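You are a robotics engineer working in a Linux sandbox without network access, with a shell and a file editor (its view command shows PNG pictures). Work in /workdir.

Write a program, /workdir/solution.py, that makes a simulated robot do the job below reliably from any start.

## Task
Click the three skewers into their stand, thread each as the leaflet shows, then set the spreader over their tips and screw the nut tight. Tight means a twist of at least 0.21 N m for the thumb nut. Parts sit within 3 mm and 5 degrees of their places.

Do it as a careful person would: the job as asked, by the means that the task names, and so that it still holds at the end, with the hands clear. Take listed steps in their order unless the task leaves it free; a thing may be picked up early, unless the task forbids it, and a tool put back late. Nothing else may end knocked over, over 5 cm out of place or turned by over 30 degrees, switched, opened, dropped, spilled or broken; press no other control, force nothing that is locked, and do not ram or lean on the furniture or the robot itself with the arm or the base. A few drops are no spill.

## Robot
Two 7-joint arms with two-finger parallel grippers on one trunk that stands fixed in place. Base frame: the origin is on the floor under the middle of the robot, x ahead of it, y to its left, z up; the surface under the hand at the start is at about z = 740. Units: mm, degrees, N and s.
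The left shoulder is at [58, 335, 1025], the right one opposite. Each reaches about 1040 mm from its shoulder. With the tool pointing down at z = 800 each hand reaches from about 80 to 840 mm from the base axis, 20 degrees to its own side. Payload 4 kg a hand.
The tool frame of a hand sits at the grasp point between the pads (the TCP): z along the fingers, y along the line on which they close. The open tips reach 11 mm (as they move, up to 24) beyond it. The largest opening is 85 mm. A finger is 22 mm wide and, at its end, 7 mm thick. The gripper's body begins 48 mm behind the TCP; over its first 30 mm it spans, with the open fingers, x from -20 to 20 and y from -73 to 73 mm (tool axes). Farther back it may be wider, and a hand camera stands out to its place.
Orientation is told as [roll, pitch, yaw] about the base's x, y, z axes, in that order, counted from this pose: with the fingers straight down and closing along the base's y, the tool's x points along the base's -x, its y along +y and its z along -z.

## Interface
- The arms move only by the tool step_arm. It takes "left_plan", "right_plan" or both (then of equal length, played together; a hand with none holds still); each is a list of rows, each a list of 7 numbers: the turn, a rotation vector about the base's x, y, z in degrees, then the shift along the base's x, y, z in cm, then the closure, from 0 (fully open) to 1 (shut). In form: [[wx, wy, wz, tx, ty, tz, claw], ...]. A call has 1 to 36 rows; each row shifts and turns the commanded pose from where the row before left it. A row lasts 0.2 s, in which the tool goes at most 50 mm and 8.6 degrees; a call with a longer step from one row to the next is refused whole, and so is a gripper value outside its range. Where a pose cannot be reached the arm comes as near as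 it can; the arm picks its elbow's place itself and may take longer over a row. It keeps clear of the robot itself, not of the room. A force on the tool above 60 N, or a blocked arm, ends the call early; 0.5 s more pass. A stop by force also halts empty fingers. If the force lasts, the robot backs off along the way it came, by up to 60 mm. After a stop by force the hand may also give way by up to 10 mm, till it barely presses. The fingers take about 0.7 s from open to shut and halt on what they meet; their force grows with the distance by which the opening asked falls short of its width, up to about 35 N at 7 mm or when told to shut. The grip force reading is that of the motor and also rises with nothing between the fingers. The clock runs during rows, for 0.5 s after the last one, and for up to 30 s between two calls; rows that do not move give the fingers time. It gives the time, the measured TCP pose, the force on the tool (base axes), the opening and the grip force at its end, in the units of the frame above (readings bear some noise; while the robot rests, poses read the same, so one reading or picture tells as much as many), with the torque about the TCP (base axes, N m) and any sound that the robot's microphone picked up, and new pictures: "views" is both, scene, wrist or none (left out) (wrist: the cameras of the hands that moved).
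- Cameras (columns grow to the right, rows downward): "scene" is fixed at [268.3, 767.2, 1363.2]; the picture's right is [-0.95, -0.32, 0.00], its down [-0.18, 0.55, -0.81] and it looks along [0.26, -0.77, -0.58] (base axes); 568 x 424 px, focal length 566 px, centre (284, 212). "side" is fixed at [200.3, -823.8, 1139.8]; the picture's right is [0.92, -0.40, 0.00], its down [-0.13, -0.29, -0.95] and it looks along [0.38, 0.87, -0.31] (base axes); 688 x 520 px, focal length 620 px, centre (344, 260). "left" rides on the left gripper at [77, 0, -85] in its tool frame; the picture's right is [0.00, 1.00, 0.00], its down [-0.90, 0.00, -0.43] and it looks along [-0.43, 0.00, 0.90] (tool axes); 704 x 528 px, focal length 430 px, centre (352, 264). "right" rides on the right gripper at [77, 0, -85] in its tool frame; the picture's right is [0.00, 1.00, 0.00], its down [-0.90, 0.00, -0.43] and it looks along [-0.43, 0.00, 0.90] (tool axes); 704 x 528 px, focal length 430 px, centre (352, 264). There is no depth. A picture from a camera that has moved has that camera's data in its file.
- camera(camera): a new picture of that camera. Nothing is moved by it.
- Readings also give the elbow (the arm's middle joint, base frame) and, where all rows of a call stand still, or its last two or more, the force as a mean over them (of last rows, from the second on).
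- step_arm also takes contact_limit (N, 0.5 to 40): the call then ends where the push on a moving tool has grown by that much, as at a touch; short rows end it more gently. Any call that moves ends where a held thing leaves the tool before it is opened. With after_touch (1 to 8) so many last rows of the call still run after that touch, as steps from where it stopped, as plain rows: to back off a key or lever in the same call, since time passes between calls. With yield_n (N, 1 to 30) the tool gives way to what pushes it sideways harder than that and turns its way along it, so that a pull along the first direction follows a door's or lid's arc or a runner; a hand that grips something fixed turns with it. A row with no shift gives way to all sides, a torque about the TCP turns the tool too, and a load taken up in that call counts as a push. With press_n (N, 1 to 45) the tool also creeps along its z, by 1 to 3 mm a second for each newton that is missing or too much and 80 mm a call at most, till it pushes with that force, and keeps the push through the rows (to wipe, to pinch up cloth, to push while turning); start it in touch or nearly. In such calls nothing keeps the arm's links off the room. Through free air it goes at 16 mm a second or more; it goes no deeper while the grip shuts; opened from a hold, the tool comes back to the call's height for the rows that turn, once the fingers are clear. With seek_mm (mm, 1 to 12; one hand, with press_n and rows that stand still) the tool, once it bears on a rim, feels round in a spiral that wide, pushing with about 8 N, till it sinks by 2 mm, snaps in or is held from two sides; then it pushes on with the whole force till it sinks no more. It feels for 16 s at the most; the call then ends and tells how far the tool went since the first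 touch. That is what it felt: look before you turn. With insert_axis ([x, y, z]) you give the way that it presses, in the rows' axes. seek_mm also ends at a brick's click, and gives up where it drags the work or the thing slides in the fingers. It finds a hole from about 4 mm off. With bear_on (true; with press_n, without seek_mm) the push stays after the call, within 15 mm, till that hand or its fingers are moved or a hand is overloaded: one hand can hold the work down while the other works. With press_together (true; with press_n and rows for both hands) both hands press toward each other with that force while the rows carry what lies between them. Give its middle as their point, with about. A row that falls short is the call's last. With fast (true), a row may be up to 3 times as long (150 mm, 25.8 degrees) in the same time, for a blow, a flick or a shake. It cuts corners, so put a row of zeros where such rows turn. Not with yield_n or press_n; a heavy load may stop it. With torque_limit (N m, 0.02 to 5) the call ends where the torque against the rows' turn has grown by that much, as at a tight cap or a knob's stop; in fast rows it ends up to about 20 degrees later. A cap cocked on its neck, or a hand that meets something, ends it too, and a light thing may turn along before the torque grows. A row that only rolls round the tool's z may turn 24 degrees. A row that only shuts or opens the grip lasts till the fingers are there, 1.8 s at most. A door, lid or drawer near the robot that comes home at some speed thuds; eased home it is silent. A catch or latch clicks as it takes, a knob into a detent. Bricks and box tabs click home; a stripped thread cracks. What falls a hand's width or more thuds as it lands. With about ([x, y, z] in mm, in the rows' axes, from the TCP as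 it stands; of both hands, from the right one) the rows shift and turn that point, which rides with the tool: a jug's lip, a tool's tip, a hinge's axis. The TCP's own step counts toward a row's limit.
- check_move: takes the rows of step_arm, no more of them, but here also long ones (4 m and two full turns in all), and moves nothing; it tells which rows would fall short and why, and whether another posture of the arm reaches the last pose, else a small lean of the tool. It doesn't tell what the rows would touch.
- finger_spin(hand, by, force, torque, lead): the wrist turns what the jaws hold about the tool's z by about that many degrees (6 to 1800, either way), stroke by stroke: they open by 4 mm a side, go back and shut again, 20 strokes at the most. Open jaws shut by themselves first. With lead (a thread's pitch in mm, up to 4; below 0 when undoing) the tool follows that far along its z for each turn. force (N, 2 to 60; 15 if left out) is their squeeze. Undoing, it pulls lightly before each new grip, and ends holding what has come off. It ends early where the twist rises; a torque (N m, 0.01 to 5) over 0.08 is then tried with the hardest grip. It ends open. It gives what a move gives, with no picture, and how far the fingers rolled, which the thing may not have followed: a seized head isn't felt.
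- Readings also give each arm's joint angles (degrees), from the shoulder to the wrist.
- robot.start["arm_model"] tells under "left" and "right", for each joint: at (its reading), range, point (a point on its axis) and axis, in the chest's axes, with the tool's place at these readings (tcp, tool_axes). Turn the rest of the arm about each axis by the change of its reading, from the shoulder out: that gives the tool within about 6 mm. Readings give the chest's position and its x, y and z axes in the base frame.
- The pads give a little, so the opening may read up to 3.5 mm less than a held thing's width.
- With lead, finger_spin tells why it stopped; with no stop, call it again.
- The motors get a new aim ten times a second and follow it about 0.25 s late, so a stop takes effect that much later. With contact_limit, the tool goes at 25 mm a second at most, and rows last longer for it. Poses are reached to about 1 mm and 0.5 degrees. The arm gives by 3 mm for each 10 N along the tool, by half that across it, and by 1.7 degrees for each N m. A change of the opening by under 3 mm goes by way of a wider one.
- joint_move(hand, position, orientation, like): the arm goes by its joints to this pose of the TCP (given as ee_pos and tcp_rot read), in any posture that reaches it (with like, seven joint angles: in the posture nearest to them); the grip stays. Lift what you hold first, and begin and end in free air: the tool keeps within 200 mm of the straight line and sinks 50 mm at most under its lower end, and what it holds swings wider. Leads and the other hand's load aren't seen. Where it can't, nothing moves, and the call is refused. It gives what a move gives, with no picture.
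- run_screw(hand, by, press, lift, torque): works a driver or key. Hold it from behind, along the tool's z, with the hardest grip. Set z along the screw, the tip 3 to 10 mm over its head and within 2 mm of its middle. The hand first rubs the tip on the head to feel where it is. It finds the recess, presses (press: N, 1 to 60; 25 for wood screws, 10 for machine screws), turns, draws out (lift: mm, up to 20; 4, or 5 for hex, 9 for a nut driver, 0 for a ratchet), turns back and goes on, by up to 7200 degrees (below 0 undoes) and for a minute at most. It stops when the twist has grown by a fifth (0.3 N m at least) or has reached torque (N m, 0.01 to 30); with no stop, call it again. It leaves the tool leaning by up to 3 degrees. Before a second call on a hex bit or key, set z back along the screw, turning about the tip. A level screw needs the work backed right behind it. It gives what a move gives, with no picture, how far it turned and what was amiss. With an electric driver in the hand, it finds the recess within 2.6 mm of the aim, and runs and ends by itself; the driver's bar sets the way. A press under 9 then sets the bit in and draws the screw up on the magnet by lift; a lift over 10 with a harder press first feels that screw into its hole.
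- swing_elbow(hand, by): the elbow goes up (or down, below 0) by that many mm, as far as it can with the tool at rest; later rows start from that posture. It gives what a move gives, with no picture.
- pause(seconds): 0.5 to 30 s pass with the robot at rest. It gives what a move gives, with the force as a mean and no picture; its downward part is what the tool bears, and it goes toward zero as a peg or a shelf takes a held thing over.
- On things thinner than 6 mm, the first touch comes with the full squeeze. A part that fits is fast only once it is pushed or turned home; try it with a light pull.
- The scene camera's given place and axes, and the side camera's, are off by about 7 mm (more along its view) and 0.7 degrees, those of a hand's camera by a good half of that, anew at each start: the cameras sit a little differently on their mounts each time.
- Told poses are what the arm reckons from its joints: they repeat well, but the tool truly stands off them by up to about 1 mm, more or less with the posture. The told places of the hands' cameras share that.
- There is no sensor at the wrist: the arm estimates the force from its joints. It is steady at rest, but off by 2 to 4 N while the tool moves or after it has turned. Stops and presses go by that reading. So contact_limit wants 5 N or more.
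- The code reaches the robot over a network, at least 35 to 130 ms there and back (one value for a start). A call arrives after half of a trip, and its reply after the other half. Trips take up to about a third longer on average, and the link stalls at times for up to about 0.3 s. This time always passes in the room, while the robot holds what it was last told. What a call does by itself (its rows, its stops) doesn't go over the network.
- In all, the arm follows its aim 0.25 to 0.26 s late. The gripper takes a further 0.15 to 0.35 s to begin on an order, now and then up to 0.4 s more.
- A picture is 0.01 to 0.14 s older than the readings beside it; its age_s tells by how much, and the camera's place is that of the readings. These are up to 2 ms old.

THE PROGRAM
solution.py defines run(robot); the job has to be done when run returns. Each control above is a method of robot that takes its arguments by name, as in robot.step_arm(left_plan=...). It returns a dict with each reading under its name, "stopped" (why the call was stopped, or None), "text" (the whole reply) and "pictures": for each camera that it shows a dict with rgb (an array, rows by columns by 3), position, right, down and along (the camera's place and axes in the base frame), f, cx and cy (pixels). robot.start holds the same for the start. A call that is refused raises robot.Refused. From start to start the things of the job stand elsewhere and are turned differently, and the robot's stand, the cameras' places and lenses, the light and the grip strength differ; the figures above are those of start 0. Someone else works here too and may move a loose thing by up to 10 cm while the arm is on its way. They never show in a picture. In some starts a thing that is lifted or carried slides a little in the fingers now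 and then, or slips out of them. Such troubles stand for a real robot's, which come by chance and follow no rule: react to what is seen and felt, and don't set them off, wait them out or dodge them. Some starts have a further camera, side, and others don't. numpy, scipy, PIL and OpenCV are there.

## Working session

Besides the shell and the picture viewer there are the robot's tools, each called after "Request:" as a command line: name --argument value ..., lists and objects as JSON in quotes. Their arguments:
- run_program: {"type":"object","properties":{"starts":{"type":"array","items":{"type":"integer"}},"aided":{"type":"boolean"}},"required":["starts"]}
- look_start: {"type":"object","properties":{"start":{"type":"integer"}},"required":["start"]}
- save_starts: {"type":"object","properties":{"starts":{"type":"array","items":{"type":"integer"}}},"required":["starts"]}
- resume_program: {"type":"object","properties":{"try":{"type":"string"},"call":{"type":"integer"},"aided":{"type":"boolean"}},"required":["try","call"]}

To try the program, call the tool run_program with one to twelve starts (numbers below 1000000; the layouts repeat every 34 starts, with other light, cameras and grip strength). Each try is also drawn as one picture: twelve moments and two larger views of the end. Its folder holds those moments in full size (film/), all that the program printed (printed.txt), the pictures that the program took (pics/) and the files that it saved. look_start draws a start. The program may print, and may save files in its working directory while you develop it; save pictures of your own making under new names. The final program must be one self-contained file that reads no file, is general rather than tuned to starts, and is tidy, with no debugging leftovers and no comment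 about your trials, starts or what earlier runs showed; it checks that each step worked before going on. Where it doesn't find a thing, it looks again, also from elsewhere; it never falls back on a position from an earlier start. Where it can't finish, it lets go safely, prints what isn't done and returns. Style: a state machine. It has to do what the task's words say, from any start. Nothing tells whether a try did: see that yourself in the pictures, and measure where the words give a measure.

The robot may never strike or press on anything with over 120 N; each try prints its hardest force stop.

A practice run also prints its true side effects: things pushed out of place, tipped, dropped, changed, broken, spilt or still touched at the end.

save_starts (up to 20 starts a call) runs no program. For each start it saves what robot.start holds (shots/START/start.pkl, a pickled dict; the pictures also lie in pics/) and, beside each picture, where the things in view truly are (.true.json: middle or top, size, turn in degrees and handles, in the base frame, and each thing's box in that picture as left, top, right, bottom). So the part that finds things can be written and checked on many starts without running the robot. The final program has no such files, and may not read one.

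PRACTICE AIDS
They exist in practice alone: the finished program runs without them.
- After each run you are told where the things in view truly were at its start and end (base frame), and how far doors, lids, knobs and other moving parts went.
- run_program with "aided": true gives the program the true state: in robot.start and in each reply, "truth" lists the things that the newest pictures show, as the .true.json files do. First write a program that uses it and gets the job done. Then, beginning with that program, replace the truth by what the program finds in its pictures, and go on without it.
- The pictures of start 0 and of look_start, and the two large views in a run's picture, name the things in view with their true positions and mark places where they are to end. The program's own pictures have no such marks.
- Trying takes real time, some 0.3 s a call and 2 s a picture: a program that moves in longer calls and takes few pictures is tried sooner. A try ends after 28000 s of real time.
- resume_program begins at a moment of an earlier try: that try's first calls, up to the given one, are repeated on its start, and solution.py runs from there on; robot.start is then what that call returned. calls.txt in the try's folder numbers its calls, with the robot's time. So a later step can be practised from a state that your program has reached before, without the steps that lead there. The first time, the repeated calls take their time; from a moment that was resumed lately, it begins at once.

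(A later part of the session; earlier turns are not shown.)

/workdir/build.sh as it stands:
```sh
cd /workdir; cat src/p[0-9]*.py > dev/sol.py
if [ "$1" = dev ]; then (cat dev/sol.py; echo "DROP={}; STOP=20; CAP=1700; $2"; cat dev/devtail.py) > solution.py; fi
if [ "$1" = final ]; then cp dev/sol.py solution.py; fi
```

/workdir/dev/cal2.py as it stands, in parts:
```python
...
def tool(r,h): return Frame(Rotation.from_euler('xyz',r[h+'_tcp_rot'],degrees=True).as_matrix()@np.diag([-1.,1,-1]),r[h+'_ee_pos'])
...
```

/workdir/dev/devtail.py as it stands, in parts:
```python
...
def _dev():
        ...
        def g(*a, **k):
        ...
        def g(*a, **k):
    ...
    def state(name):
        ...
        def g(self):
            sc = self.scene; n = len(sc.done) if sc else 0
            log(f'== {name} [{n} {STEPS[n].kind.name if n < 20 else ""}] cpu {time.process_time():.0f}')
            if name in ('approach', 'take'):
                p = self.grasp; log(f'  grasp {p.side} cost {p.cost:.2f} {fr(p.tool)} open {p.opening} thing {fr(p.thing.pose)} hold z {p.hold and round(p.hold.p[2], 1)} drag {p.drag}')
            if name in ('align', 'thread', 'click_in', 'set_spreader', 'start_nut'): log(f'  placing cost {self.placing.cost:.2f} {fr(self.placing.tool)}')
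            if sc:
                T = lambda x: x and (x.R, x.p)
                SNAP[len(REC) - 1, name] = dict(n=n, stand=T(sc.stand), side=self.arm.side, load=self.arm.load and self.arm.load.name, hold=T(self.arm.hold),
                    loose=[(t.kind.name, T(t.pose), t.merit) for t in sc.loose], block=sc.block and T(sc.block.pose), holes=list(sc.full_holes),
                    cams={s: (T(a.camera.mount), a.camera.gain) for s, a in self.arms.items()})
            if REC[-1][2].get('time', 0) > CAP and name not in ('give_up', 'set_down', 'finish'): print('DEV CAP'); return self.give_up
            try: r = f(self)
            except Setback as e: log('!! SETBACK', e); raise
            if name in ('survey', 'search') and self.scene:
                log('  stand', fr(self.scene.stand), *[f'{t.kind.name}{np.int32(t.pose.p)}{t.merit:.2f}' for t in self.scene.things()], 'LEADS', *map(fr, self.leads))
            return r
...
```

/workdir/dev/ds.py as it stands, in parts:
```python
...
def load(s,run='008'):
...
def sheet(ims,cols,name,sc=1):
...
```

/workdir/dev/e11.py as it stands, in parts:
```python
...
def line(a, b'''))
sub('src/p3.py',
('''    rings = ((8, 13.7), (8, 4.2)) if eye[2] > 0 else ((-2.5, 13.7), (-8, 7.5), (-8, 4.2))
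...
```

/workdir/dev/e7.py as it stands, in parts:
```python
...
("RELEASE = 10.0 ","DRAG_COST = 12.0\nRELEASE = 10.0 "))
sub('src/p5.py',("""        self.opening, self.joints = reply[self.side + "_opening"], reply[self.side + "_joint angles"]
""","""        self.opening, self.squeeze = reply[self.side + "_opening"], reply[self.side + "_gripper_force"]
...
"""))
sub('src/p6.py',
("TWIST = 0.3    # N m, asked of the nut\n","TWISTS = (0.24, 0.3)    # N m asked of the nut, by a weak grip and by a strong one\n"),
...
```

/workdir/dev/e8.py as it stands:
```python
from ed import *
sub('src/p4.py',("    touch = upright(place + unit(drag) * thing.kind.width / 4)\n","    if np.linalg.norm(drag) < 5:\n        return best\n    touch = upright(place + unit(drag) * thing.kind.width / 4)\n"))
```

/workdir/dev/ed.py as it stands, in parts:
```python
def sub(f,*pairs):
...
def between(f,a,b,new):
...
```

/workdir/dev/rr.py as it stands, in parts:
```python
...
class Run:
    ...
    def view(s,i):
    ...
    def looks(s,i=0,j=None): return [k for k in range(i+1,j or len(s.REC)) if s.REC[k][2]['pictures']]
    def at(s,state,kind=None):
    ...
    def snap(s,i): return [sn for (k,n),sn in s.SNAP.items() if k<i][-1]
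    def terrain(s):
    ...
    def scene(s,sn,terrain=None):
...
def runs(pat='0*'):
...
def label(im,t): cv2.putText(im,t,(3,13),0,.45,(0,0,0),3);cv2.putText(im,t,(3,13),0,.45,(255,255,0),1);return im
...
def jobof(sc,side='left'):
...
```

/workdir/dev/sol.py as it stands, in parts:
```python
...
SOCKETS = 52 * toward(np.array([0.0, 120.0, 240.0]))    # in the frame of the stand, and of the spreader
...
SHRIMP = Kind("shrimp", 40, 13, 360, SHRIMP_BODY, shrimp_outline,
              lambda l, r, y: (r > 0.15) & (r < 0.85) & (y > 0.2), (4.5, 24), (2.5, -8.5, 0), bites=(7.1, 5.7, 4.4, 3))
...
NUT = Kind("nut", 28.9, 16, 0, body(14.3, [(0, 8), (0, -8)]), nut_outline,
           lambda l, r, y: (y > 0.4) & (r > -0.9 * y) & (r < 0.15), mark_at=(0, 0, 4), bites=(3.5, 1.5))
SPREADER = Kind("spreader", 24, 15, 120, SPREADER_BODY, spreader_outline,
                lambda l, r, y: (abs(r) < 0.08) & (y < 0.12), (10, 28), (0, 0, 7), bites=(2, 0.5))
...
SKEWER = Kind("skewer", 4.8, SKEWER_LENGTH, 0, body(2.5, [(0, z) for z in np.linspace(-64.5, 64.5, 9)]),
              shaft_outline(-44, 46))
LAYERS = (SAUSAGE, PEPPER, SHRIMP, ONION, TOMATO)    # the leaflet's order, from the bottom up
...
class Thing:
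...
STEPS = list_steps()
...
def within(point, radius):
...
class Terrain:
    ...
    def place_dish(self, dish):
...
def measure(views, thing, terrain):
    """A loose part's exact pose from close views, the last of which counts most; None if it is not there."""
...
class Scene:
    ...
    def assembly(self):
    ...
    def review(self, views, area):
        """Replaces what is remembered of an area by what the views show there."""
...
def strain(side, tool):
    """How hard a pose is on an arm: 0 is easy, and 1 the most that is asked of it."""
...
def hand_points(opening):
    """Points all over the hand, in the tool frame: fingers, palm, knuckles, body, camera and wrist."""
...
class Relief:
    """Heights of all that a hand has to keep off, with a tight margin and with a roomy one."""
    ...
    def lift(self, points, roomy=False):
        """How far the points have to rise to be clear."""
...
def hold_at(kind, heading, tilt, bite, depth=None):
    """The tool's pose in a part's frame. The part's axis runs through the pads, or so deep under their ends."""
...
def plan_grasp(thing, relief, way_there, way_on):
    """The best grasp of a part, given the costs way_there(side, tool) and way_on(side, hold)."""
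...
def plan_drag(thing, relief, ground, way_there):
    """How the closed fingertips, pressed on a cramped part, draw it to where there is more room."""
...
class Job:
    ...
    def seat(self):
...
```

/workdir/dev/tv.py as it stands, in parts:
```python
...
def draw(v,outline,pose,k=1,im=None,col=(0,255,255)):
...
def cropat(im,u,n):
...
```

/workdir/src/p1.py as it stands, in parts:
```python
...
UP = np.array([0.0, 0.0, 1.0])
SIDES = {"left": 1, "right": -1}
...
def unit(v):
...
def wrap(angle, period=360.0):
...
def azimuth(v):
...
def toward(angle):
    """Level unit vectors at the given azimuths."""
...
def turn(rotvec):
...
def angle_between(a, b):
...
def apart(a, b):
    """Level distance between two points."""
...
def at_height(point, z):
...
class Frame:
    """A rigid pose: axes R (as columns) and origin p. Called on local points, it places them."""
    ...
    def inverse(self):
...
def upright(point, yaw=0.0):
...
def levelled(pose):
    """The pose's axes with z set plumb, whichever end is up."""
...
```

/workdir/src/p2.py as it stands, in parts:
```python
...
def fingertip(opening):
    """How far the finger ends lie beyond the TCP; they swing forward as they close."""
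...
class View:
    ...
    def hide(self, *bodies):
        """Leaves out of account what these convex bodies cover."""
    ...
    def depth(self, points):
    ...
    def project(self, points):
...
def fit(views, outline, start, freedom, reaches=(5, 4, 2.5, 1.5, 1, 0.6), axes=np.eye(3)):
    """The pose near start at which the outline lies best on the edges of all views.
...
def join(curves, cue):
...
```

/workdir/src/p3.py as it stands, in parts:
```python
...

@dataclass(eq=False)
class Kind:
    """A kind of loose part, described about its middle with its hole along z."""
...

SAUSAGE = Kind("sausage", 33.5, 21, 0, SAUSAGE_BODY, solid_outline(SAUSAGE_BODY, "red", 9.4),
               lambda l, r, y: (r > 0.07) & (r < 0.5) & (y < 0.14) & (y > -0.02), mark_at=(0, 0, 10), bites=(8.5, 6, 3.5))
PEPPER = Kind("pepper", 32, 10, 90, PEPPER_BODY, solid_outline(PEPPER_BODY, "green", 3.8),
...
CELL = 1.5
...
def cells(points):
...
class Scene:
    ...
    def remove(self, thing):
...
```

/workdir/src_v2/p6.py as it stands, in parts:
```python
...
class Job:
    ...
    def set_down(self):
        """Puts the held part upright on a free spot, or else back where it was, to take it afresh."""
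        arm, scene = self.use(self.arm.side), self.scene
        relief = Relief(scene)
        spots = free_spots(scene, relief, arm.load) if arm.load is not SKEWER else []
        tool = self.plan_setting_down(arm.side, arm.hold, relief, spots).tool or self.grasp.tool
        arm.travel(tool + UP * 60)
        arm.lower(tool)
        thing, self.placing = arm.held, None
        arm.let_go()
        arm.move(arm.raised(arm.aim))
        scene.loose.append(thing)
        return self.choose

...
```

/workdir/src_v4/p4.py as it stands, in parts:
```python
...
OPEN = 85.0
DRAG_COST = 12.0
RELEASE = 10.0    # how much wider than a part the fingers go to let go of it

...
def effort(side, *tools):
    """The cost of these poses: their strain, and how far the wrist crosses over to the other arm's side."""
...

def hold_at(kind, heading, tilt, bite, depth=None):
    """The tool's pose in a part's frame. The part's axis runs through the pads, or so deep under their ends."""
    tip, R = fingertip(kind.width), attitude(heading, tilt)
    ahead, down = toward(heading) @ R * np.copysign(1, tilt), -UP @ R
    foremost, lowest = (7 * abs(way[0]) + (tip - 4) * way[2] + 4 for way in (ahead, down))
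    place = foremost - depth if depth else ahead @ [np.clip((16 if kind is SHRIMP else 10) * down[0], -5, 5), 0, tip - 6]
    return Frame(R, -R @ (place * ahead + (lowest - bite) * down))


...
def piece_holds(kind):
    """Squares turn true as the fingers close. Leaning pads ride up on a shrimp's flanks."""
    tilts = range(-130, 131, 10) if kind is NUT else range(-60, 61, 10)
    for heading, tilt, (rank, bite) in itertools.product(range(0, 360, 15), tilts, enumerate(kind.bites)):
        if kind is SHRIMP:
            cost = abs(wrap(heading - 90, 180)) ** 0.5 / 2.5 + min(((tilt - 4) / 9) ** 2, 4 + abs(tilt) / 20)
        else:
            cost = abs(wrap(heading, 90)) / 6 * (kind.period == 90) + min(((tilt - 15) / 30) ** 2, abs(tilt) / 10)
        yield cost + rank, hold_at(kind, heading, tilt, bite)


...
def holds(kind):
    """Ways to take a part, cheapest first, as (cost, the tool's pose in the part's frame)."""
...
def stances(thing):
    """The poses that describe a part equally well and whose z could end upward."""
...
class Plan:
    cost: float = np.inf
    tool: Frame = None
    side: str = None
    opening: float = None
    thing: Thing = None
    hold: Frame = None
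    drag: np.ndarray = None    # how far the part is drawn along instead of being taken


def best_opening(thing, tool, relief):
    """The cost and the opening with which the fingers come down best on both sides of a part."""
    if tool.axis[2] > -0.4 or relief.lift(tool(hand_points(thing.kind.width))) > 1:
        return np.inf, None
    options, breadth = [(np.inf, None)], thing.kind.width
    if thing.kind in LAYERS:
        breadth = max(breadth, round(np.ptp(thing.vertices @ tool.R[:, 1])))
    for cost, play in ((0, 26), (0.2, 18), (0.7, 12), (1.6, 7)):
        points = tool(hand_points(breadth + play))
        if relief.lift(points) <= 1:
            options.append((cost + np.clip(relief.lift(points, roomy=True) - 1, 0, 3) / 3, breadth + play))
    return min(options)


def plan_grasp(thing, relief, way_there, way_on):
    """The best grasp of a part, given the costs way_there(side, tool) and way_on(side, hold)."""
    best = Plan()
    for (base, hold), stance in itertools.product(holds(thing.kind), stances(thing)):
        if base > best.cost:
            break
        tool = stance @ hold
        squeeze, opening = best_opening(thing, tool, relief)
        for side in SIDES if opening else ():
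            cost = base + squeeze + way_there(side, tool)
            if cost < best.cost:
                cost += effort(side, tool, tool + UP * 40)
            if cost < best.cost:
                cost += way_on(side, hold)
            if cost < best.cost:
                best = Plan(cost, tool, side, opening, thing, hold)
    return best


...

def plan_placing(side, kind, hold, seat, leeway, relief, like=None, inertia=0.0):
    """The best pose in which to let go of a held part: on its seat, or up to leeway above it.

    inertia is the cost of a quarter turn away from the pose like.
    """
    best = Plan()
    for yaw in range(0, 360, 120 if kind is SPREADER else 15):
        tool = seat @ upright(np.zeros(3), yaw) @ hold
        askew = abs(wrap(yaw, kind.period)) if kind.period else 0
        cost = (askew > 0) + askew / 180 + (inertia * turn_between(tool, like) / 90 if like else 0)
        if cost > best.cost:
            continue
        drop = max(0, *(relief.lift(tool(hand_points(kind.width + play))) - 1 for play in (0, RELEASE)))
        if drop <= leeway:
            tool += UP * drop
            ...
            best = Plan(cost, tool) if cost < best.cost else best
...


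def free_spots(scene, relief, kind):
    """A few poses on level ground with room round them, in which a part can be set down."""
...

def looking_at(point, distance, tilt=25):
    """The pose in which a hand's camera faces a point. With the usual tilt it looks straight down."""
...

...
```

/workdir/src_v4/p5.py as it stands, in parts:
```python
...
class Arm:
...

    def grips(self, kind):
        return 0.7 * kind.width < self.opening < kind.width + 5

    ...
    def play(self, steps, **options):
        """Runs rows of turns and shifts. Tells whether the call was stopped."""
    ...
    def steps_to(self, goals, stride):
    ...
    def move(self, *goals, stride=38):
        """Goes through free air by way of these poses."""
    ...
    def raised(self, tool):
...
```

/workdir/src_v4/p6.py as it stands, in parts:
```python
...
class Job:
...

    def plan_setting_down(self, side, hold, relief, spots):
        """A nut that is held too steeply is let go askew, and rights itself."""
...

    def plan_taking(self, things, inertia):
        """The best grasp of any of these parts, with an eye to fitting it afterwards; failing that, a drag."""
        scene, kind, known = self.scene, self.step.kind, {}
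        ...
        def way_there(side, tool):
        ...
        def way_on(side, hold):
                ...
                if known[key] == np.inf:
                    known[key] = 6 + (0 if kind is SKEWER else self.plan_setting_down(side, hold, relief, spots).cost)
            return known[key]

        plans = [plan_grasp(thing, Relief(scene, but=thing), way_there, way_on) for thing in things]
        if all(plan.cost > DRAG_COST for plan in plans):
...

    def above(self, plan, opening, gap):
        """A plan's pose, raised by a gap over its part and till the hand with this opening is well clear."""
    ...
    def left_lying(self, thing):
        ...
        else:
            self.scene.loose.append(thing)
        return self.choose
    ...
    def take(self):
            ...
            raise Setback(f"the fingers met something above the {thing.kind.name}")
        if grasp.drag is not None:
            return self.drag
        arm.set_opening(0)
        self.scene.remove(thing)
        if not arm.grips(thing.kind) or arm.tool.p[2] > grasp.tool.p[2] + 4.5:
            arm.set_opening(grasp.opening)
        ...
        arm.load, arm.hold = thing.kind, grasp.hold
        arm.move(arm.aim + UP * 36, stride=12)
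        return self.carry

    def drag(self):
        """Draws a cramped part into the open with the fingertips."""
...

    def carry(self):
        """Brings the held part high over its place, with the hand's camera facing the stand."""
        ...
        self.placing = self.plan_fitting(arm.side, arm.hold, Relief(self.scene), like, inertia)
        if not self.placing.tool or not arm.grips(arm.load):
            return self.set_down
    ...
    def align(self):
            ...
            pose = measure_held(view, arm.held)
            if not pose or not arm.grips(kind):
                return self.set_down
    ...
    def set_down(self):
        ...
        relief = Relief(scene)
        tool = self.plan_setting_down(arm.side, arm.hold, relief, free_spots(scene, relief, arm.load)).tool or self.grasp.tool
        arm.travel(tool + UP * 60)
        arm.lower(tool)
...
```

```bash
cd /workdir/dev; cat > t60.py <<'E'
from rr import *
# regression of review+measure on recorded approach/close_in views
E=collections.defaultdict(list);part=int(sys.argv[2])
for n,r in enumerate(runs(sys.argv[1])):
    if n%2!=part: continue
    ter=r.terrain()
    for i,sn in r.at('close_in'):
        kind=STEPS[sn['n']].kind
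        if kind is SKEWER or not r.looks(i): continue
        j0,j1=r.looks(0,i+1)[-1],r.looks(i)[0];sc=r.scene(r.snap(j0),ter);ter.place_dish(sc.stand.p);a,b=r.view(j0),r.view(j1)
        t0=time.time();sc.review([a],within(b.tool.p,150));t1=time.time()
        th=[t for t in sc.loose if t.kind is kind and apart(t.pose.p,b.tool.p)<35]
        if not th: print(b.tag,kind.name,'LOST');continue
        th=th[0];p=measure([a,b.hide(*sc.assembly())],th,ter);t2=time.time()
        if not p: print(b.tag,kind.name,'NOT MEASURED');continue
        T=[t for t in b.truth if kind.name in t['name'] and apart(t['centre'],p.p)<15];tilt=angle_between(p.axis,UP)
        if not T:
            if tilt>1: print(b.tag,kind.name,f'm{th.merit:.2f} z{p.p[2]:.0f} t{tilt:.0f}',end=' | ')
            continue
        T=T[0];c=np.array(T['centre']);tt=T['tilt']
        dt=tilt-tt if kind is SHRIMP else p.lean-min(tt,180-tt);d=p.p-c
        E[kind.name].append([np.hypot(*d[:2]),abs(d[2]),abs(dt),t1-t0,t2-t1])
        if abs(dt)>6 or np.linalg.norm(d)>(4.5 if kind is SHRIMP else 2.5): print(b.tag,kind.name,f'm{th.merit:.2f}',d,f't{tilt:.0f} true {tt}')
print()
for k,e in E.items(): print(k,len(e),np.mean(e,0),np.max(e,0))
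E
cat > two.sh <<'E'
cd /workdir/dev; export OMP_NUM_THREADS=1 OPENBLAS_NUM_THREADS=1; python "$@" 0 > /tmp/a0.txt 2>&1 & python "$@" 1 > /tmp/a1.txt 2>&1; wait; cat /tmp/a0.txt /tmp/a1.txt
E
time sh two.sh t60.py '01[23]'
```

```text
252#253 shrimp m0.79 [-2.64  1.1   1.81] t160 true 175
252#278 shrimp m0.76 [-4.69  0.86  0.42] t167 true 165
252#282 shrimp m0.78 [-4.82  0.6  -1.32] t164 true 165
252#309 shrimp m0.82 [-4.52 -0.21  0.5 ] t180 true 175
268#83 sausage m0.74 [-1.41 -1.72 -0.98] t11 true 0
276#168 pepper NOT MEASURED
276#205 pepper m0.84 [ 0.32 -0.6  -0.04] t28 true 16
276#433 nut m0.84 z748 t180 | 276#438 nut m0.87 z748 t180 | 276#444 nut m0.87 z748 t180 | 276#457 nut m0.82 z748 t180 | 276#471 nut m0.82 z748 t180 | 276#485 nut m0.84 z748 t180 | 276#511 nut m0.86 z748 t180 | 290#392 tomato m0.63 [-0.99 -1.05  0.59] t68 true 122
302#83 sausage m0.85 [-0.26 -0.51  0.19] t8 true 0

sausage 34 [0.89 0.59 0.96 0.42 0.09] [ 2.23  1.61 11.32  0.88  0.21]
pepper 26 [0.74 0.   0.47 0.38 0.03] [ 1.36  0.04 12.18  0.76  0.3 ]
shrimp 33 [3.2  0.56 0.7  0.6  0.17] [ 4.85  1.81 14.78  2.01  1.46]
onion 26 [0.89 0.5  0.   0.23 0.02] [2.19 0.5  0.   0.76 0.06]
tomato 22 [0.65 0.03 0.44 0.14 0.02] [1.44 0.59 9.57 0.47 0.26]
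240#194 shrimp m0.87 [ 0.84 -2.48 -1.63] t9 true 0
256#352 tomato m0.64 [ 0.13 -0.61  0.54] t72 true 122
271#269 tomato m0.85 [ 0.22 -1.36 -0.29] t68 true 90
289#448 nut m0.75 z748 t180 | 289#474 nut m0.89 z748 t180 | 289#488 nut m0.87 z748 t180 | 289#527 nut m0.90 z748 t180 | 289#541 nut m0.86 z748 t180 | 292#334 tomato m0.90 [-0.15 -0.54 -1.47] t64 true 57

sausage 29 [0.64 0.53 0.15 0.39 0.05] [2.06 1.11 3.45 0.65 0.16]
pepper 29 [0.75 0.04 0.11 0.4  0.04] [1.51 1.16 3.09 0.82 0.35]
shrimp 28 [2.89 0.54 0.32 0.59 0.06] [3.97 1.63 9.04 1.66 1.22]
onion 24 [0.99 0.48 0.03 0.21 0.03] [1.99 0.5  0.71 0.42 0.31]
tomato 28 [0.75 0.24 1.73 0.18 0.05] [ 1.65  2.11 21.55  0.42  0.18]
real	1m49.177s
user	3m29.440s
sys	0m1.581s
```

```bash
cd /workdir/dev; cat > t61.py <<'E'
from rr import *
ims=[]
for arg in sys.argv[1:]:
    s,j1=map(int,arg.split('#'));r=Run(s);ter=r.terrain();j0=r.looks(0,j1)[-1];sn=r.snap(j0);kind=STEPS[sn['n']].kind
    sc=r.scene(sn,ter);ter.place_dish(sc.stand.p);a,b=r.view(j0),r.view(j1);sc.review([a],within(b.tool.p,150))
    th=[t for t in sc.loose if t.kind is kind and apart(t.pose.p,b.tool.p)<35][0];p=measure([a,b],th,ter) or th.pose
    for v in(a,b):
        f=fit([v],kind.outline,p,[3,3,.01,.01,.01,10],(4,3,2,1,.6));n=int(60*v.f/v.depth(p.p))
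        ims.append(label(cv2.resize(cropat(draw(v,kind.outline,f.pose,3),v.project(p.p)*3,3*n),(240,240),interpolation=cv2.INTER_AREA),f'{v.tag} {f.support:.2f} l{p.lean:.0f}'))
sheet(ims,6,'a')
E
python t61.py 276#168 276#205 271#269 252#253 268#83 240#194
```

```text
(no output)
```

View /workdir/view/a.png

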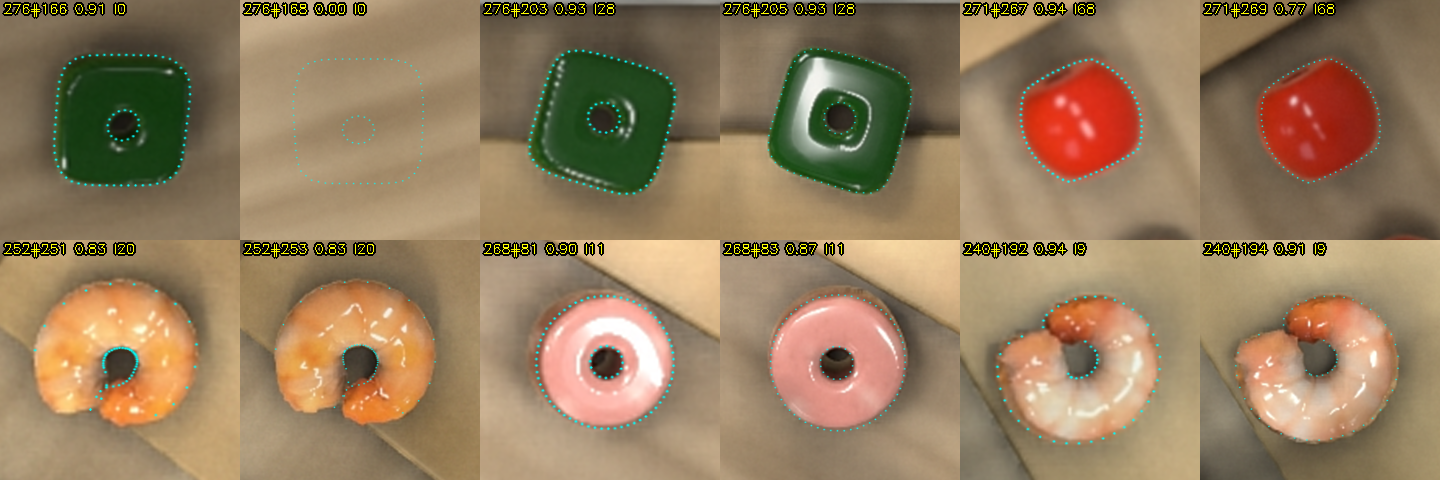

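```bash
cd /workdir/dev; cat > drops.py <<'E'
# own rough physics model of the stand, to sample resting poses of dropped parts
from tv import *
import mujoco,sys
def mesh(n,v): return f'<mesh name="{n}" vertex="{" ".join(f"{x/1000:.5f}" for x in np.ravel(v))}"/>'
def cyl(c,r,z0,z1): return f'<geom type="cylinder" pos="{c[0]/1e3} {c[1]/1e3} {(z0+z1)/2e3}" size="{r/1e3} {(z1-z0)/2e3}"/>'
def model(n):
    kind=STEPS[n].kind;A=[];G=[cyl((0,0),85,0,8),cyl((0,0),6.5,0,128),cyl((0,0),4,128,155)]+[cyl(s,9.5,0,28) for s in SOCKETS]
    G+=[f'<geom type="box" pos="{.0835*np.cos(a)} {.0835*np.sin(a)} .007" size=".0015 .0115 .007" euler="0 0 {np.degrees(a)}"/>' for a in np.radians(np.arange(0,360,15))]
    for i,st in enumerate(STEPS[:n]):
        p=st.seat.p/1e3
        if st.kind is SKEWER: G.append(f'<geom type="capsule" fromto="{p[0]} {p[1]} .01 {p[0]} {p[1]} .134" size=".0025"/>')
        else:
            for j,v in enumerate(Thing(st.kind,st.seat).convex_parts): A.append(mesh(f'm{i}_{j}',v[::2]));G.append(f'<geom type="mesh" mesh="m{i}_{j}"/>')
    if kind is SKEWER: B='<geom type="capsule" size=".0025 .062" density="7800"/>'
    elif kind is NUT: B=cyl((0,0),14.4,-3,8)+cyl((0,0),9,-8,-3)
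    elif kind is SPREADER: B=cyl((0,0),12,-7.5,7.5)+''.join(cyl(s,8.5,-7.5,-3.5)+f'<geom type="box" pos="{s[0]/2e3} {s[1]/2e3} -.0055" size=".02 .0043 .002" euler="0 0 {azimuth(s)}"/>' for s in SOCKETS)
    else: A.append(mesh('p',kind.shape[::2]));B='<geom type="mesh" mesh="p"/>'
    return mujoco.MjModel.from_xml_string(f'<mujoco><option timestep=".001" cone="elliptic"/><default><geom friction=".6 .002 .0001" condim="6" solref=".005 1"/></default><asset>{"".join(A)}</asset><worldbody><geom type="plane" size="1 1 1"/>{"".join(G)}<body><freejoint/>{B}</body></worldbody></mujoco>')
rng=np.random.default_rng(0);out=[]
for n in range(20):
    m=model(n);st=STEPS[n]
    for k in range(25):
        d=mujoco.MjData(m);u=toward(rng.uniform(50,310) if n>2 else rng.uniform(-30,30));s=max(0,rng.uniform(-15,130))
        d.qpos[:3]=(at_height(st.seat.p,177 if n>2 else 264)+u*(s+5)+np.r_[rng.normal(0,2,2),0])/1e3;d.qvel[:3]=-u*min(.19,s/200)
        d.qpos[3:]=Rotation.from_rotvec([*rng.normal(0,.05,2),rng.uniform(0,3)]).as_quat(scalar_first=True);d.qvel[3:]=rng.normal(0,2,3)
        mujoco.mj_step(m,d,2500)
        out.append((n,Rotation.from_quat(d.qpos[3:],scalar_first=True).as_matrix(),d.qpos[:3]*1e3))
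pickle.dump(out,open('cache/drops.pkl','wb'))
for k in LAYERS+(SKEWER,SPREADER,NUT):
    P=[Frame(R,p) for n,R,p in out if STEPS[n].kind is k];I=[p for p in P if np.hypot(*p.p[:2])<85]
    print(k.name,len(I),'of',len(P),'flat',sum(p.lean<5 for p in I),'lean',sum(5<p.lean<40 for p in I),'steep',sum(40<p.lean<85 for p in I),'side',sum(p.lean>85 for p in I),'high',sum(p.p[2]>35 for p in I),'r<40',sum(np.hypot(*p.p[:2])<40 for p in I))
E
time python drops.py
```

```text
sausage 45 of 75 flat 17 lean 9 steep 4 side 15 high 0 r<40 15
pepper 37 of 75 flat 23 lean 9 steep 2 side 3 high 0 r<40 6
shrimp 30 of 75 flat 13 lean 9 steep 6 side 2 high 0 r<40 10
onion 41 of 75 flat 23 lean 7 steep 1 side 10 high 0 r<40 14
tomato 36 of 75 flat 12 lean 2 steep 14 side 8 high 0 r<40 8
skewer 32 of 75 flat 0 lean 0 steep 3 side 29 high 1 r<40 10
spreader 19 of 25 flat 10 lean 2 steep 7 side 0 high 6 r<40 10
nut 16 of 25 flat 6 lean 4 steep 1 side 5 high 0 r<40 1
real	0m18.826s
user	0m18.938s
sys	0m0.076s
```

```bash
cd /workdir/dev; cat > t62.py <<'E'
from rr import *
from scipy.spatial import ConvexHull
D=pickle.load(open('cache/drops.pkl','rb'))
def cases(kinds=LAYERS+(NUT,)):
    r=Run(272);ter=r.terrain();SN={sn['n']:sn for i,sn in r.at('align')}
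    for idx,(n,R,p) in enumerate(D):
        if STEPS[n].kind not in kinds or np.hypot(*p[:2])>85: continue
        sc=r.scene(SN[n],ter);t=Thing(STEPS[n].kind,sc.stand@Frame(R,p));sc.loose.append(t);yield idx,n,sc,t,p
def clear3(P,cyl,rel):
    d=np.linalg.norm(P[:,None,:2]-cyl[:,:2],axis=2)-cyl[:,2]
    return not ((d<0)&(P[:,2:]>cyl[:,3])&(P[:,2:]<cyl[:,4])).any() and rel.lift(P)<=1
if __name__=='__main__':
  C=collections.Counter()
  for idx,n,sc,t,p in cases():
    if idx%4!=int(sys.argv[1]): continue
    rel=Relief(sc,but=t);g=plan_grasp(t,rel,lambda *a:0,lambda *a:0);got={'G1'} if g.tool else set()
    cyl=np.array([[*v.mean(0)[:2],np.linalg.norm(v[:,:2]-v.mean(0)[:2],axis=1).max()+(3 if v[:,2].max()>860 else 0),v[:,2].min()-1,v[:,2].max()+2] for v in sc.assembly()])
    bare=copy.copy(sc);bare.assembly=lambda:[];rel0=Relief(bare,but=t)
    V=t.vertices-t.pose.p;H=ConvexHull(V).equations
    for h in range(0,360,15) if not got else ():
        d=toward(h+90);w=round(np.ptp(V@d));lump=NS(width=w)
        for du,dz in itertools.product((0,-8,8),(0,8)):
            q=toward(h)*du+UP*dz;s=-(H[:,:3]@q+H[:,3])
            if s.min()<2: continue
            c=H[:,:3]@d;a=np.where(c>.01,s/c,1e9).argmin();b=np.where(c<-.01,-s/c,1e9).argmin()
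            if min(c[a],-c[b])<.9: continue
            for tilt,bite,depth in itertools.product(range(-60,61,15),(3,),(None,3)):
                if depth and not tilt: continue
                tool=upright(t.pose.p+q)@hold_at(lump,h,tilt,bite,depth);P=tool(hand_points(w+6))
                if not clear3(P,cyl,rel0) or min(strain(s_,tool) for s_ in SIDES)>1: continue
                if rel.lift(P)<=1: got.add('G2')
                for way in(1,-1):
                    if all(clear3(P+way*toward(h)*k,cyl,rel0) for k in(10,20)) and rel.lift(P+way*toward(h)*20)<=1: got.add('G3')
                got.add('G4')
    if plan_drag(t,rel,sc.terrain.ground,lambda *a:0).tool: got.add('H')
    key=min(got,default='X');C[key]+=1
    if key in'HX': print(key,idx,f'{t.kind.name[:3]} r{np.hypot(*p[:2]):.0f} a{wrap(azimuth(p),120):.0f} l{t.pose.lean:.0f}',end=' | ',flush=True)
  print(C)
E
time sh two.sh t62.py 2>&1 | grep -v -i warn
```

```text
H 204 pep r34 a-59 l0 | H 244 shr r25 a-41 l40 | X 344 oni r22 a27 l0 | X 356 oni r22 a-42 l0 | Counter({'G1': 28, 'G2': 19, 'G4': 4, 'H': 2, 'X': 2, 'G3': 1})
H 133 sau r24 a-26 l60 | H 269 shr r16 a58 l81 | H 305 oni r28 a-50 l0 | H 313 oni r27 a53 l0 | H 317 oni r32 a44 l0 | X 333 oni r26 a7 l90 | X 349 oni r29 a-2 l90 | X 421 tom r25 a-12 l16 | X 445 tom r25 a-8 l83 | X 481 nut r35 a-26 l90 | Counter({'G1': 20, 'G2': 20, 'H': 5, 'X': 5, 'G4': 3, 'G3': 2})
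real	1m4.846s
user	2m0.205s
sys	0m0.427s
```

```bash
cd /workdir; cat > dev/e12.py <<'E'
from ed import *
sub('src/p4.py',
('DRAG_COST = 12.0\n','PINCH_COST, SHOVE_COST = 12.0, 18.0\n'),
('def hold_at(kind, heading, tilt, bite, depth=None):','def hold_at(kind, heading, tilt, bite, depth=None):'),
('''    tilts = range(-130, 131, 10) if kind is NUT else range(-60, 61, 10)
''',''),
('range(0, 360, 15), tilts, enumerate','range(0, 360, 15), range(-60, 61, 10), enumerate'),
('''    drag: np.ndarray = None    # how far the part is drawn along instead of being taken
''','''    width: float = None    # between the pads once they have closed
    makeshift: bool = False    # whether the part is only taken to be set down in the open
    shove: np.ndarray = None    # how far the part is moved along instead of being taken
'''),
('def best_opening(thing, tool, relief):','def best_opening(thing, width, tool, relief):'),
('hand_points(thing.kind.width))) > 1','hand_points(width))) > 1'),
('[(np.inf, None)], thing.kind.width','[(np.inf, None)], width'),
('''@dataclass
class Plan:''','''def grasps(thing):
    """The proper ways to take a part, cheapest first, as (cost, width, the part's stance, hold)."""
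    return ((cost, thing.kind.width, stance, hold) for (cost, hold), stance in itertools.product(holds(thing.kind), stances(thing)))


def pinches(thing):
    """Makeshift ways to take a cramped or tumbled part: wherever the pads meet two opposite sides of it."""
    ways, poses = [], stances(thing)
    for points in map(thing.pose, SPREADER_ARMS if thing.kind is SPREADER else [thing.kind.shape]):
        for heading in range(0, 360, 15):
            across = (points - points.mean(0)) @ toward(heading + 90)
            middle = upright(points.mean(0) + toward(heading + 90) * (across.max() + across.min()) / 2)
            faces = points[across < across.min() + 2], points[across > across.max() - 2]
            for tilt, bite, depth in itertools.product(range(-60, 61, 15), (6, 3, 1, -5), (None, 3, -5)):
                tool = middle @ hold_at(thing.kind, heading, tilt, bite, depth)
                on_pads = [face[(abs(face - [0, 0, 6]) < [9.5, OPEN, 16]).all(1)] for face in map(tool.inverse(), faces)]
                if all(map(len, on_pads)):
                    skew = angle_between(on_pads[0].mean(0) - on_pads[1].mean(0), [0, 1, 0])
                    stance = min(poses, key=lambda pose: pose.axis @ tool.axis)
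                    steepness = max(angle_between(stance.axis, -tool.axis) - 60, 0)
                    cost = PINCH_COST + (skew / 10) ** 2 + (17 - bite - (depth or 11)) / 7 + steepness / 15 + abs(tilt) / 60
                    ways.append((cost, round(np.ptp(across)), stance, stance.inverse() @ tool))
    return sorted(ways, key=lambda way: way[0])


@dataclass
class Plan:'''))
between('src/p4.py','def plan_grasp','def plan_placing','''def plan_grasp(thing, ways, relief, way_there, way_on=None):
    """The best of these ways to take a part, given the costs way_there(side, tool) and way_on(side, hold)."""
    best = Plan()
    for base, width, stance, hold in ways:
        if base > best.cost:
            break
        tool = stance @ hold
        squeeze, opening = best_opening(thing, width, tool, relief)
        for side in SIDES if opening else ():
            cost = base + squeeze + way_there(side, tool)
            if cost < best.cost:
                cost += effort(side, tool, tool + UP * 40)
            if cost < best.cost and way_on:
                cost += way_on(side, hold)
            if cost < best.cost:
                best = Plan(cost, tool, side, opening, thing, hold, width, makeshift=not way_on)
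    return best


def plan_shove(thing, scene, way_there):
    """How the closed fingertips push a cramped part, or draw it along by its top, to where there is more room."""
    place, best = thing.pose.p, Plan()
    others, everything = Relief(scene, but=thing), Relief(scene)
    level = scene.terrain.ground[cells(place)]
    to_low, to_tall = (ndimage.distance_transform_edt(others.tight < level + step) * CELL for step in (3, 18))
    room = np.minimum(to_low, to_tall - 14)
    for way, behind in itertools.product(toward(np.arange(0, 360, 20)), (-9, 0, 22, 28, 36)):
        gain = room[cells(place + 18 * way)] - room[cells(place)]
        shove = way * max(behind, 24)
        for heading, tilt in itertools.product(range(0, 360, 20), range(-60, 61, 20) if gain > 4 else ()):
            tool = upright(place - behind * way) @ hold_at(thing.kind, heading, tilt, 1 if behind > 0 else -thing.rise)
            points = tool(hand_points(0))
            if (everything if behind > 0 else others).lift(points) > 1:
                continue
            blocked = sum(others.lift(points + part * shove) > 1 for part in (0.25, 0.5, 0.75, 1))
            base = SHOVE_COST + blocked + 20 / gain + (behind <= 0) + abs(tilt) / 40
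            for side in SIDES if base < best.cost else ():
                cost = base + way_there(side, tool) + effort(side, tool, tool + shove)
                best = Plan(cost, tool, side, 0, thing, shove=shove) if cost < best.cost else best
    return best


''')
sub('src/p4.py',('''def looking_at''','''def plan_setting_down(side, kind, hold, relief, spots):
    """Where to put a part down. One that is held too steeply is let go askew, and topples onto its base."""
    steepness, hinge = angle_between(hold.axis, -UP), unit(np.cross(hold.axis, -UP))
    for excess in [0] if kind is SKEWER else np.unique((steepness - np.array([60.5, 45, 30])).clip(0)):
        R = turn(hinge * excess)
        askew = Frame(R, UP * (kind.shape[:, 2].min() - (kind.shape @ R[2]).min())) @ hold
        plans = (plan_placing(side, kind, askew, spot, 12 if kind is SKEWER or excess else 2, relief) for spot in spots)
        best = min(plans, key=lambda plan: plan.cost, default=Plan())
        if best.tool:
            return Plan(best.cost + excess / 10, best.tool)
    return Plan()


def looking_at'''))
sub('src/p3.py',('''
SAUSAGE = Kind(''','''SPREADER_ARMS = [np.array(list(itertools.product(range(18, 37, 3), (-4.3, 4.3), (-7.5, -3.5)))) @ turn(UP * a) for a in (0, 120, 240)]

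SAUSAGE = Kind('''))
between('src/p6.py','    def plan_setting_down','    def plan_taking','')
between('src/p6.py','        plans = [plan_grasp(','    def above','''        plans = [plan_grasp(thing, grasps(thing), Relief(scene, but=thing), way_there, way_on) for thing in things]
        if kind is not SKEWER and all(plan.cost > PINCH_COST for plan in plans):
            plans += [plan_grasp(thing, pinches(thing), Relief(scene, but=thing), way_there) for thing in things]
        if kind is not SKEWER and all(plan.cost > SHOVE_COST for plan in plans):
            plans += [plan_shove(thing, scene, way_there) for thing in things]
        return min(plans, key=lambda plan: plan.cost, default=Plan())

''')
between('src/p6.py','    def drag','    def carry','''    def shove(self):
        """Moves a cramped part into the open with the fingertips, from behind it or pressing on its top."""
        arm, plan = self.arm, self.grasp
        on_top = apart(plan.tool([0, 0, fingertip(0)]), plan.thing.pose.p) < 15
        options = dict(press_n=8, insert_axis=[0, 0, -1]) if on_top else dict(contact_limit=8)
        arm.play([np.zeros(6)] * 4 + arm.steps_to([arm.aim + plan.shove], 3), **options)
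        arm.move(arm.aim + unit(plan.shove) * -3, stride=3)
        arm.move(arm.raised(arm.aim), stride=20)
        self.scene.remove(plan.thing)
        return self.left_lying(Thing(plan.thing.kind, plan.thing.pose + unit(plan.shove) * 15))

''')
sub('src/p6.py',
('failing that, a drag."""','failing that, a makeshift."""'),
('self.plan_setting_down(side, hold, relief, spots)','plan_setting_down(side, kind, hold, relief, spots)'),
('''        if grasp.drag is not None:
            return self.drag''','''        if grasp.shove is not None:
            return self.shove'''),
('arm.grips(thing.kind) or','arm.grips(grasp.width) or'),
('''stride=12)
        return self.carry''','''stride=12)
        return self.set_down if grasp.makeshift else self.carry'''),
('arm.grips(arm.load)','arm.grips(arm.load.width)'),('arm.grips(kind)','arm.grips(kind.width)'),
('''        tool = self.plan_setting_down(arm.side, arm.hold, relief, free_spots(scene, relief, arm.load)).tool or self.grasp.tool
''','''        spots = free_spots(scene, relief, arm.load)
        tool = plan_setting_down(arm.side, arm.load, arm.hold, relief, spots).tool or self.grasp.tool
'''),
('self.scene.loose.append(thing)','self.scene.loose.append(Thing(thing.kind, Frame(levelled(thing.pose), thing.pose.p), 0.7))'))
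sub('src/p5.py',('''    def grips(self, kind):
        return 0.7 * kind.width < self.opening < kind.width + 5''','''    def grips(self, width):
        return 0.7 * width < self.opening < width + 5'''))
sub('dev/devtail.py',('drag {p.drag}','{"MAKESHIFT w%s" % p.width if p.makeshift else ""} {"" if p.shove is None else p.shove}'.replace('"',"\"")))
E
python dev/e12.py; sh build.sh; cd dev; cat > t63.py <<'E'
from t62 import *
C=collections.Counter();tm=[]
for idx,n,sc,t,p in cases(LAYERS+(NUT,SPREADER)):
    if idx%4!=int(sys.argv[1]): continue
    t0=time.time();g=jobof(sc).plan_taking([t],.2);tm.append(time.time()-t0)
    key='X' if not g.tool else 'shove' if g.shove is not None else 'pinch' if g.makeshift else 'grasp';C[key]+=1;ex=''
    if key=='pinch':
        rel=Relief(sc);d=plan_setting_down(g.side,t.kind,g.hold,rel,free_spots(sc,rel,t.kind))
        ex=f'w{g.width} '+(f'down{angle_between((d.tool@g.hold.inverse()).axis,UP):.0f}' if d.tool else 'NODOWN')
    if key=='shove': ex='d%.0f'%apart(g.tool([0,0,24]),t.pose.p)
    if key!='grasp': print(key[0],f'{t.kind.name[:3]} r{np.hypot(*p[:2]):.0f}a{wrap(azimuth(p),120):.0f}l{t.pose.lean:.0f} c{g.cost:.0f}',ex,end=' | ',flush=True)
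print(C,np.mean(tm),max(tm))
E
time sh two.sh t63.py
```

```text
p sau r67a-33l90 c14 w36 down19 | p sau r30a31l0 c17 w32 down0 | p sau r31a47l90 c17 w36 down14 | s pep r34a-59l0 c24 d8 | p pep r44a58l0 c16 w35 down0 | s pep r31a-36l0 c23 d8 | s shr r34a41l0 c23 d3 | s shr r25a-41l40 c23 d3 | p shr r61a40l0 c15 w41 down0 | s shr r34a-35l0 c23 d6 | p oni r49a-39l0 c17 w30 down0 | s oni r48a34l90 c21 d6 | s oni r22a27l0 c28 d30 | s oni r22a-42l0 c26 d29 | s oni r42a-50l0 c23 d4 | s tom r33a48l0 c22 d3 | p tom r47a-57l0 c16 w29 down0 | p tom r70a20l80 c17 w30 down26 | p tom r62a26l80 c15 w29 down27 | p tom r46a47l83 c18 w26 down25 | p tom r68a48l87 c13 w30 down18 | p tom r69a-23l67 c16 w31 down43 | p tom r53a32l0 c15 w29 down0 | p tom r54a37l0 c15 w29 down0 | p tom r70a-35l87 c14 w29 down20 | p spr r38a-34l64 c19 w20 NODOWN | X spr r23a-14l0 cinf  | p spr r53a33l0 c18 w20 down60 | p spr r47a35l5 c15 w20 down0 | p nut r68a-22l28 c20 w33 down78 | p nut r59a-36l0 c21 w29 down105 | p nut r66a-54l90 c18 w31 down50 | Counter({'grasp': 28, 'pinch': 21, 'shove': 10, 'X': 1}) 0.6817210833231608 1.809095859527588
p sau r65a20l90 c13 w36 down20 | p sau r33a38l0 c16 w32 down0 | p sau r35a-52l90 c16 w36 down3 | p sau r25a34l0 c17 w32 down0 | p sau r29a-45l90 c19 w23 down27 | s sau r24a-26l60 c23 d6 | s sau r21a10l90 c26 d30 | s pep r44a31l64 c21 d8 | s pep r41a-35l0 c23 d9 | p pep r35a35l0 c18 w32 down0 | s pep r27a15l67 c26 d30 | p pep r58a29l90 c16 w32 down0 | p shr r75a14l84 c15 w38 down9 | p shr r39a-55l0 c17 w37 down0 | s shr r38a53l0 c22 d6 | s shr r16a58l81 c25 d3 | p shr r61a-38l0 c15 w40 down0 | s oni r28a-50l0 c24 d8 | s oni r27a53l0 c24 d8 | s oni r32a44l0 c22 d3 | p oni r49a-51l90 c18 w31 down20 | p oni r61a-38l90 c17 w14 down29 | s oni r26a7l90 c26 d28 | s oni r29a-2l90 c27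 d29 | p tom r68a21l0 c14 w29 down0 | p tom r61a29l87 c15 w31 down29 | p tom r66a-49l87 c13 w29 down15 | s tom r25a-12l16 c27 d28 | s tom r37a-47l79 c21 d4 | p tom r71a38l80 c14 w31 down18 | s tom r25a-8l83 c27 d29 | p tom r67a22l80 c15 w29 down26 | s spr r26a4l76 c25 d3 | X spr r20a3l61 cinf  | s spr r32a-39l46 c21 d9 | s spr r18a-29l74 c23 d3 | p nut r77a-26l87 c18 w32 down53 | X nut r35a-26l90 cinf  | p nut r63a39l0 c20 w29 down75 | Counter({'grasp': 22, 'pinch': 19, 'shove': 18, 'X': 2}) 0.6985318387140993 1.5836100578308105
real	0m49.314s
user	1m35.842s
sys	0m0.375s
```

```bash
cd /workdir; cat > dev/e13.py <<'E'
from ed import *
between('src/p4.py','def pinches','@dataclass','''def pinches(thing):
    """Makeshift ways to take a cramped or tumbled part: wherever the pads meet two opposite sides of it."""
    ways, poses = [], stances(thing)
    handles, widest = (SPREADER_ARMS, 12) if thing.kind is SPREADER else ([thing.kind.shape], OPEN)
    for points, heading in itertools.product(map(thing.pose, handles), range(0, 360, 15)):
        across = (points - points.mean(0)) @ toward(heading + 90)
        middle = upright(points.mean(0) + toward(heading + 90) * (across.max() + across.min()) / 2)
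        faces = points[across < across.min() + 2], points[across > across.max() - 2]
        tilts = range(-60, 61, 15) if np.ptp(across) < widest else ()
        for tilt, bite, depth in itertools.product(tilts, (6, 3, 1, -5), (None, 3, -5)):
            tool = middle @ hold_at(thing.kind, heading, tilt, bite, depth)
            on_pads = [face[(abs(face - [0, 0, 6]) < [9.5, OPEN, 16]).all(1)] for face in map(tool.inverse(), faces)]
            if all(map(len, on_pads)):
                skew = angle_between(on_pads[0].mean(0) - on_pads[1].mean(0), [0, 1, 0])
                stance = min(poses, key=lambda pose: pose.axis @ tool.axis)
                steepness = max(angle_between(stance.axis, -tool.axis) - 60, 0)
                cost = PINCH_COST + (skew / 10) ** 2 + (17 - bite - (depth or 11)) / 7 + steepness / 15 + abs(tilt) / 60
                ways.append((cost, round(np.ptp(across)), stance, stance.inverse() @ tool))
    return sorted(ways, key=lambda way: way[0])


''')
E
python dev/e13.py; sh build.sh; cd dev; cat > t64.py <<'E'
from rr import *
r=Run((272,294)[int(sys.argv[1])]);ter=r.terrain();SN={sn['n']:sn for i,sn in r.at('carry')};SN[19]=dict(SN[18],n=19);rng=np.random.default_rng(int(sys.argv[1]))
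for n,leans in ((4,[90]),(7,[90]),(10,[90,180]),(13,[90]),(16,[90]),(18,[180]),(19,[90,180])):
  for lean in leans:
    for rep in range(4):
        sc=r.scene(SN[n],ter);k=STEPS[n].kind;rel=Relief(sc);S=free_spots(sc,rel,k);sp=S[rep%len(S)]
        a=rng.uniform(0,360);R=turn(UP*a)@turn([0,lean,0]);t=Thing(k,Frame(R,sp.p+UP*(k.shape[:,2].min()-(k.shape@R[2]).min())));sc.loose.append(t)
        t0=time.time();g=jobof(sc).plan_taking([t],.2)
        key='X' if not g.tool else 'shove' if g.shove is not None else 'pinch' if g.makeshift else 'grasp';ex=''
        if g.hold:
            d=plan_setting_down(g.side,k,g.hold,rel,S)
            ex=f'w{g.width} l{g.tool.lean:.0f} '+(f'down{angle_between((d.tool@g.hold.inverse()).axis,UP):.0f}' if d.tool else 'NODOWN')
        print(f'{k.name[:3]}{lean} '*(rep==0)+f'{np.int32(sp.p[:2])} {key[0]} c{g.cost:.0f}',ex,f'{time.time()-t0:.0f}s',end=' | ',flush=True)
    print()
E
time sh two.sh t64.py
```

```text
sau90 [ 712 -296] g c7 w33.5 l30 down0 1s | [ 418 -287] g c4 w33.5 l40 down0 0s | [ 810 -383] g c8 w33.5 l50 down0 1s | [ 736 -491] g c9 w33.5 l40 down0 0s | 
pep90 [ 712 -296] g c6 w32 l60 down0 1s | [ 418 -287] g c6 w32 l30 down0 0s | [405 -39] g c5 w32 l40 down0 0s | [405 139] g c4 w32 l40 down0 0s | 
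shr90 [ 712 -296] p c13 w37 l30 down15 1s | [ 805 -387] p c13 w37 l30 down15 1s | [ 418 -288] p c13 w37 l30 down15 1s | [405 -38] g c13 w40 l52 down0 1s | 
shr180 [ 712 -296] g c1 w40 l10 down0 0s | [ 805 -387] g c6 w40 l10 down0 1s | [ 418 -288] g c2 w40 l0 down0 0s | [405 -38] g c1 w40 l0 down0 0s | 
oni90 [ 741 -263] g c5 w30 l60 down0 1s | [ 420 -288] g c5 w30 l40 down0 1s | [405 -39] g c5 w30 l40 down0 0s | [405 140] g c7 w30 l40 down0 1s | 
tom90 [ 427 -248] g c3 w28.4 l40 down0 0s | [ 739 -263] g c7 w28.4 l30 down0 0s | [405 -38] g c3 w28.4 l40 down0 0s | [405 137] g c3 w28.4 l40 down0 0s | 
spr180 [ 792 -308] p c18 w10 l45 down74 2s | [ 804 -438] p c18 w10 l45 down90 2s | [ 429 -255] p c18 w9 l45 down74 0s | [ 417 -504] p c18 w11 l45 down74 2s | 
nut90 [ 427 -248] g c9 w28.9 l40 down0 1s | [ 739 -263] g c10 w28.9 l30 down0 1s | [405 -38] g c10 w28.9 l40 down0 2s | [405 139] g c10 w28.9 l40 down0 2s | 
nut180 [ 427 -248] g c1 w28.9 l0 down0 2s | [ 739 -263] g c2 w28.9 l0 down0 2s | [405 -38] g c0 w28.9 l0 down0 1s | [405 139] g c0 w28.9 l0 down0 0s | 
sau90 [ 438 -332] g c5 w33.5 l30 down0 0s | [432 365] g c3 w33.5 l30 down0 0s | [ 448 -143] g c3 w33.5 l40 down0 0s | [ 850 -260] g c7 w33.5 l50 down0 0s | 
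pep90 [433 215] g c3 w32 l40 down0 0s | [ 438 -332] g c6 w32 l30 down0 0s | [432 346] g c3 w32 l40 down0 0s | [ 448 -143] g c4 w32 l40 down0 0s | 
shr90 [429 -87] g c12 w40 l42 down0 1s | [430 223] g c12 w40 l40 down0 1s | [ 432 -336] g c11 w40 l50 down0 1s | [429 353] p c13 w37 l30 down15 1s | 
shr180 [429 -87] g c1 w40 l0 down0 0s | [430 223] g c2 w40 l0 down0 0s | [ 432 -336] g c3 w40 l0 down0 0s | [429 353] g c1 w40 l0 down0 0s | 
oni90 [433 -62] g c3 w30 l40 down0 0s | [435 217] g c3 w30 l40 down0 0s | [ 439 -330] g c4 w30 l40 down0 0s | [433 347] g c3 w30 l40 down0 0s | 
tom90 [433 -60] g c4 w28.4 l40 down0 0s | [435 215] g c2 w28.4 l40 down0 0s | [ 715 -264] g c5 w28.4 l60 down0 0s | [ 441 -330] g c4 w28.4 l30 down0 0s | 
spr180 [ 450 -261] p c18 w9 l45 down74 2s | [ 817 -297] p c18 w10 l60 down75 0s | [429 -39] p c18 w9 l45 down74 3s | [430 142] p c18 w10 l45 down74 2s | 
nut90 [435 -39] g c9 w28.9 l40 down0 2s | [424 107] g c10 w28.9 l30 down0 1s | [ 433 -170] g c11 w28.9 l40 down0 1s | [435 238] g c9 w28.9 l30 down0 1s | 
nut180 [435 -39] g c1 w28.9 l0 down0 1s | [424 107] g c1 w28.9 l0 down0 1s | [ 433 -170] g c2 w28.9 l0 down0 2s | [435 238] g c1 w28.9 l0 down0 1s | 
real	0m38.300s
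user	1m12.800s
sys	0m0.425s
```

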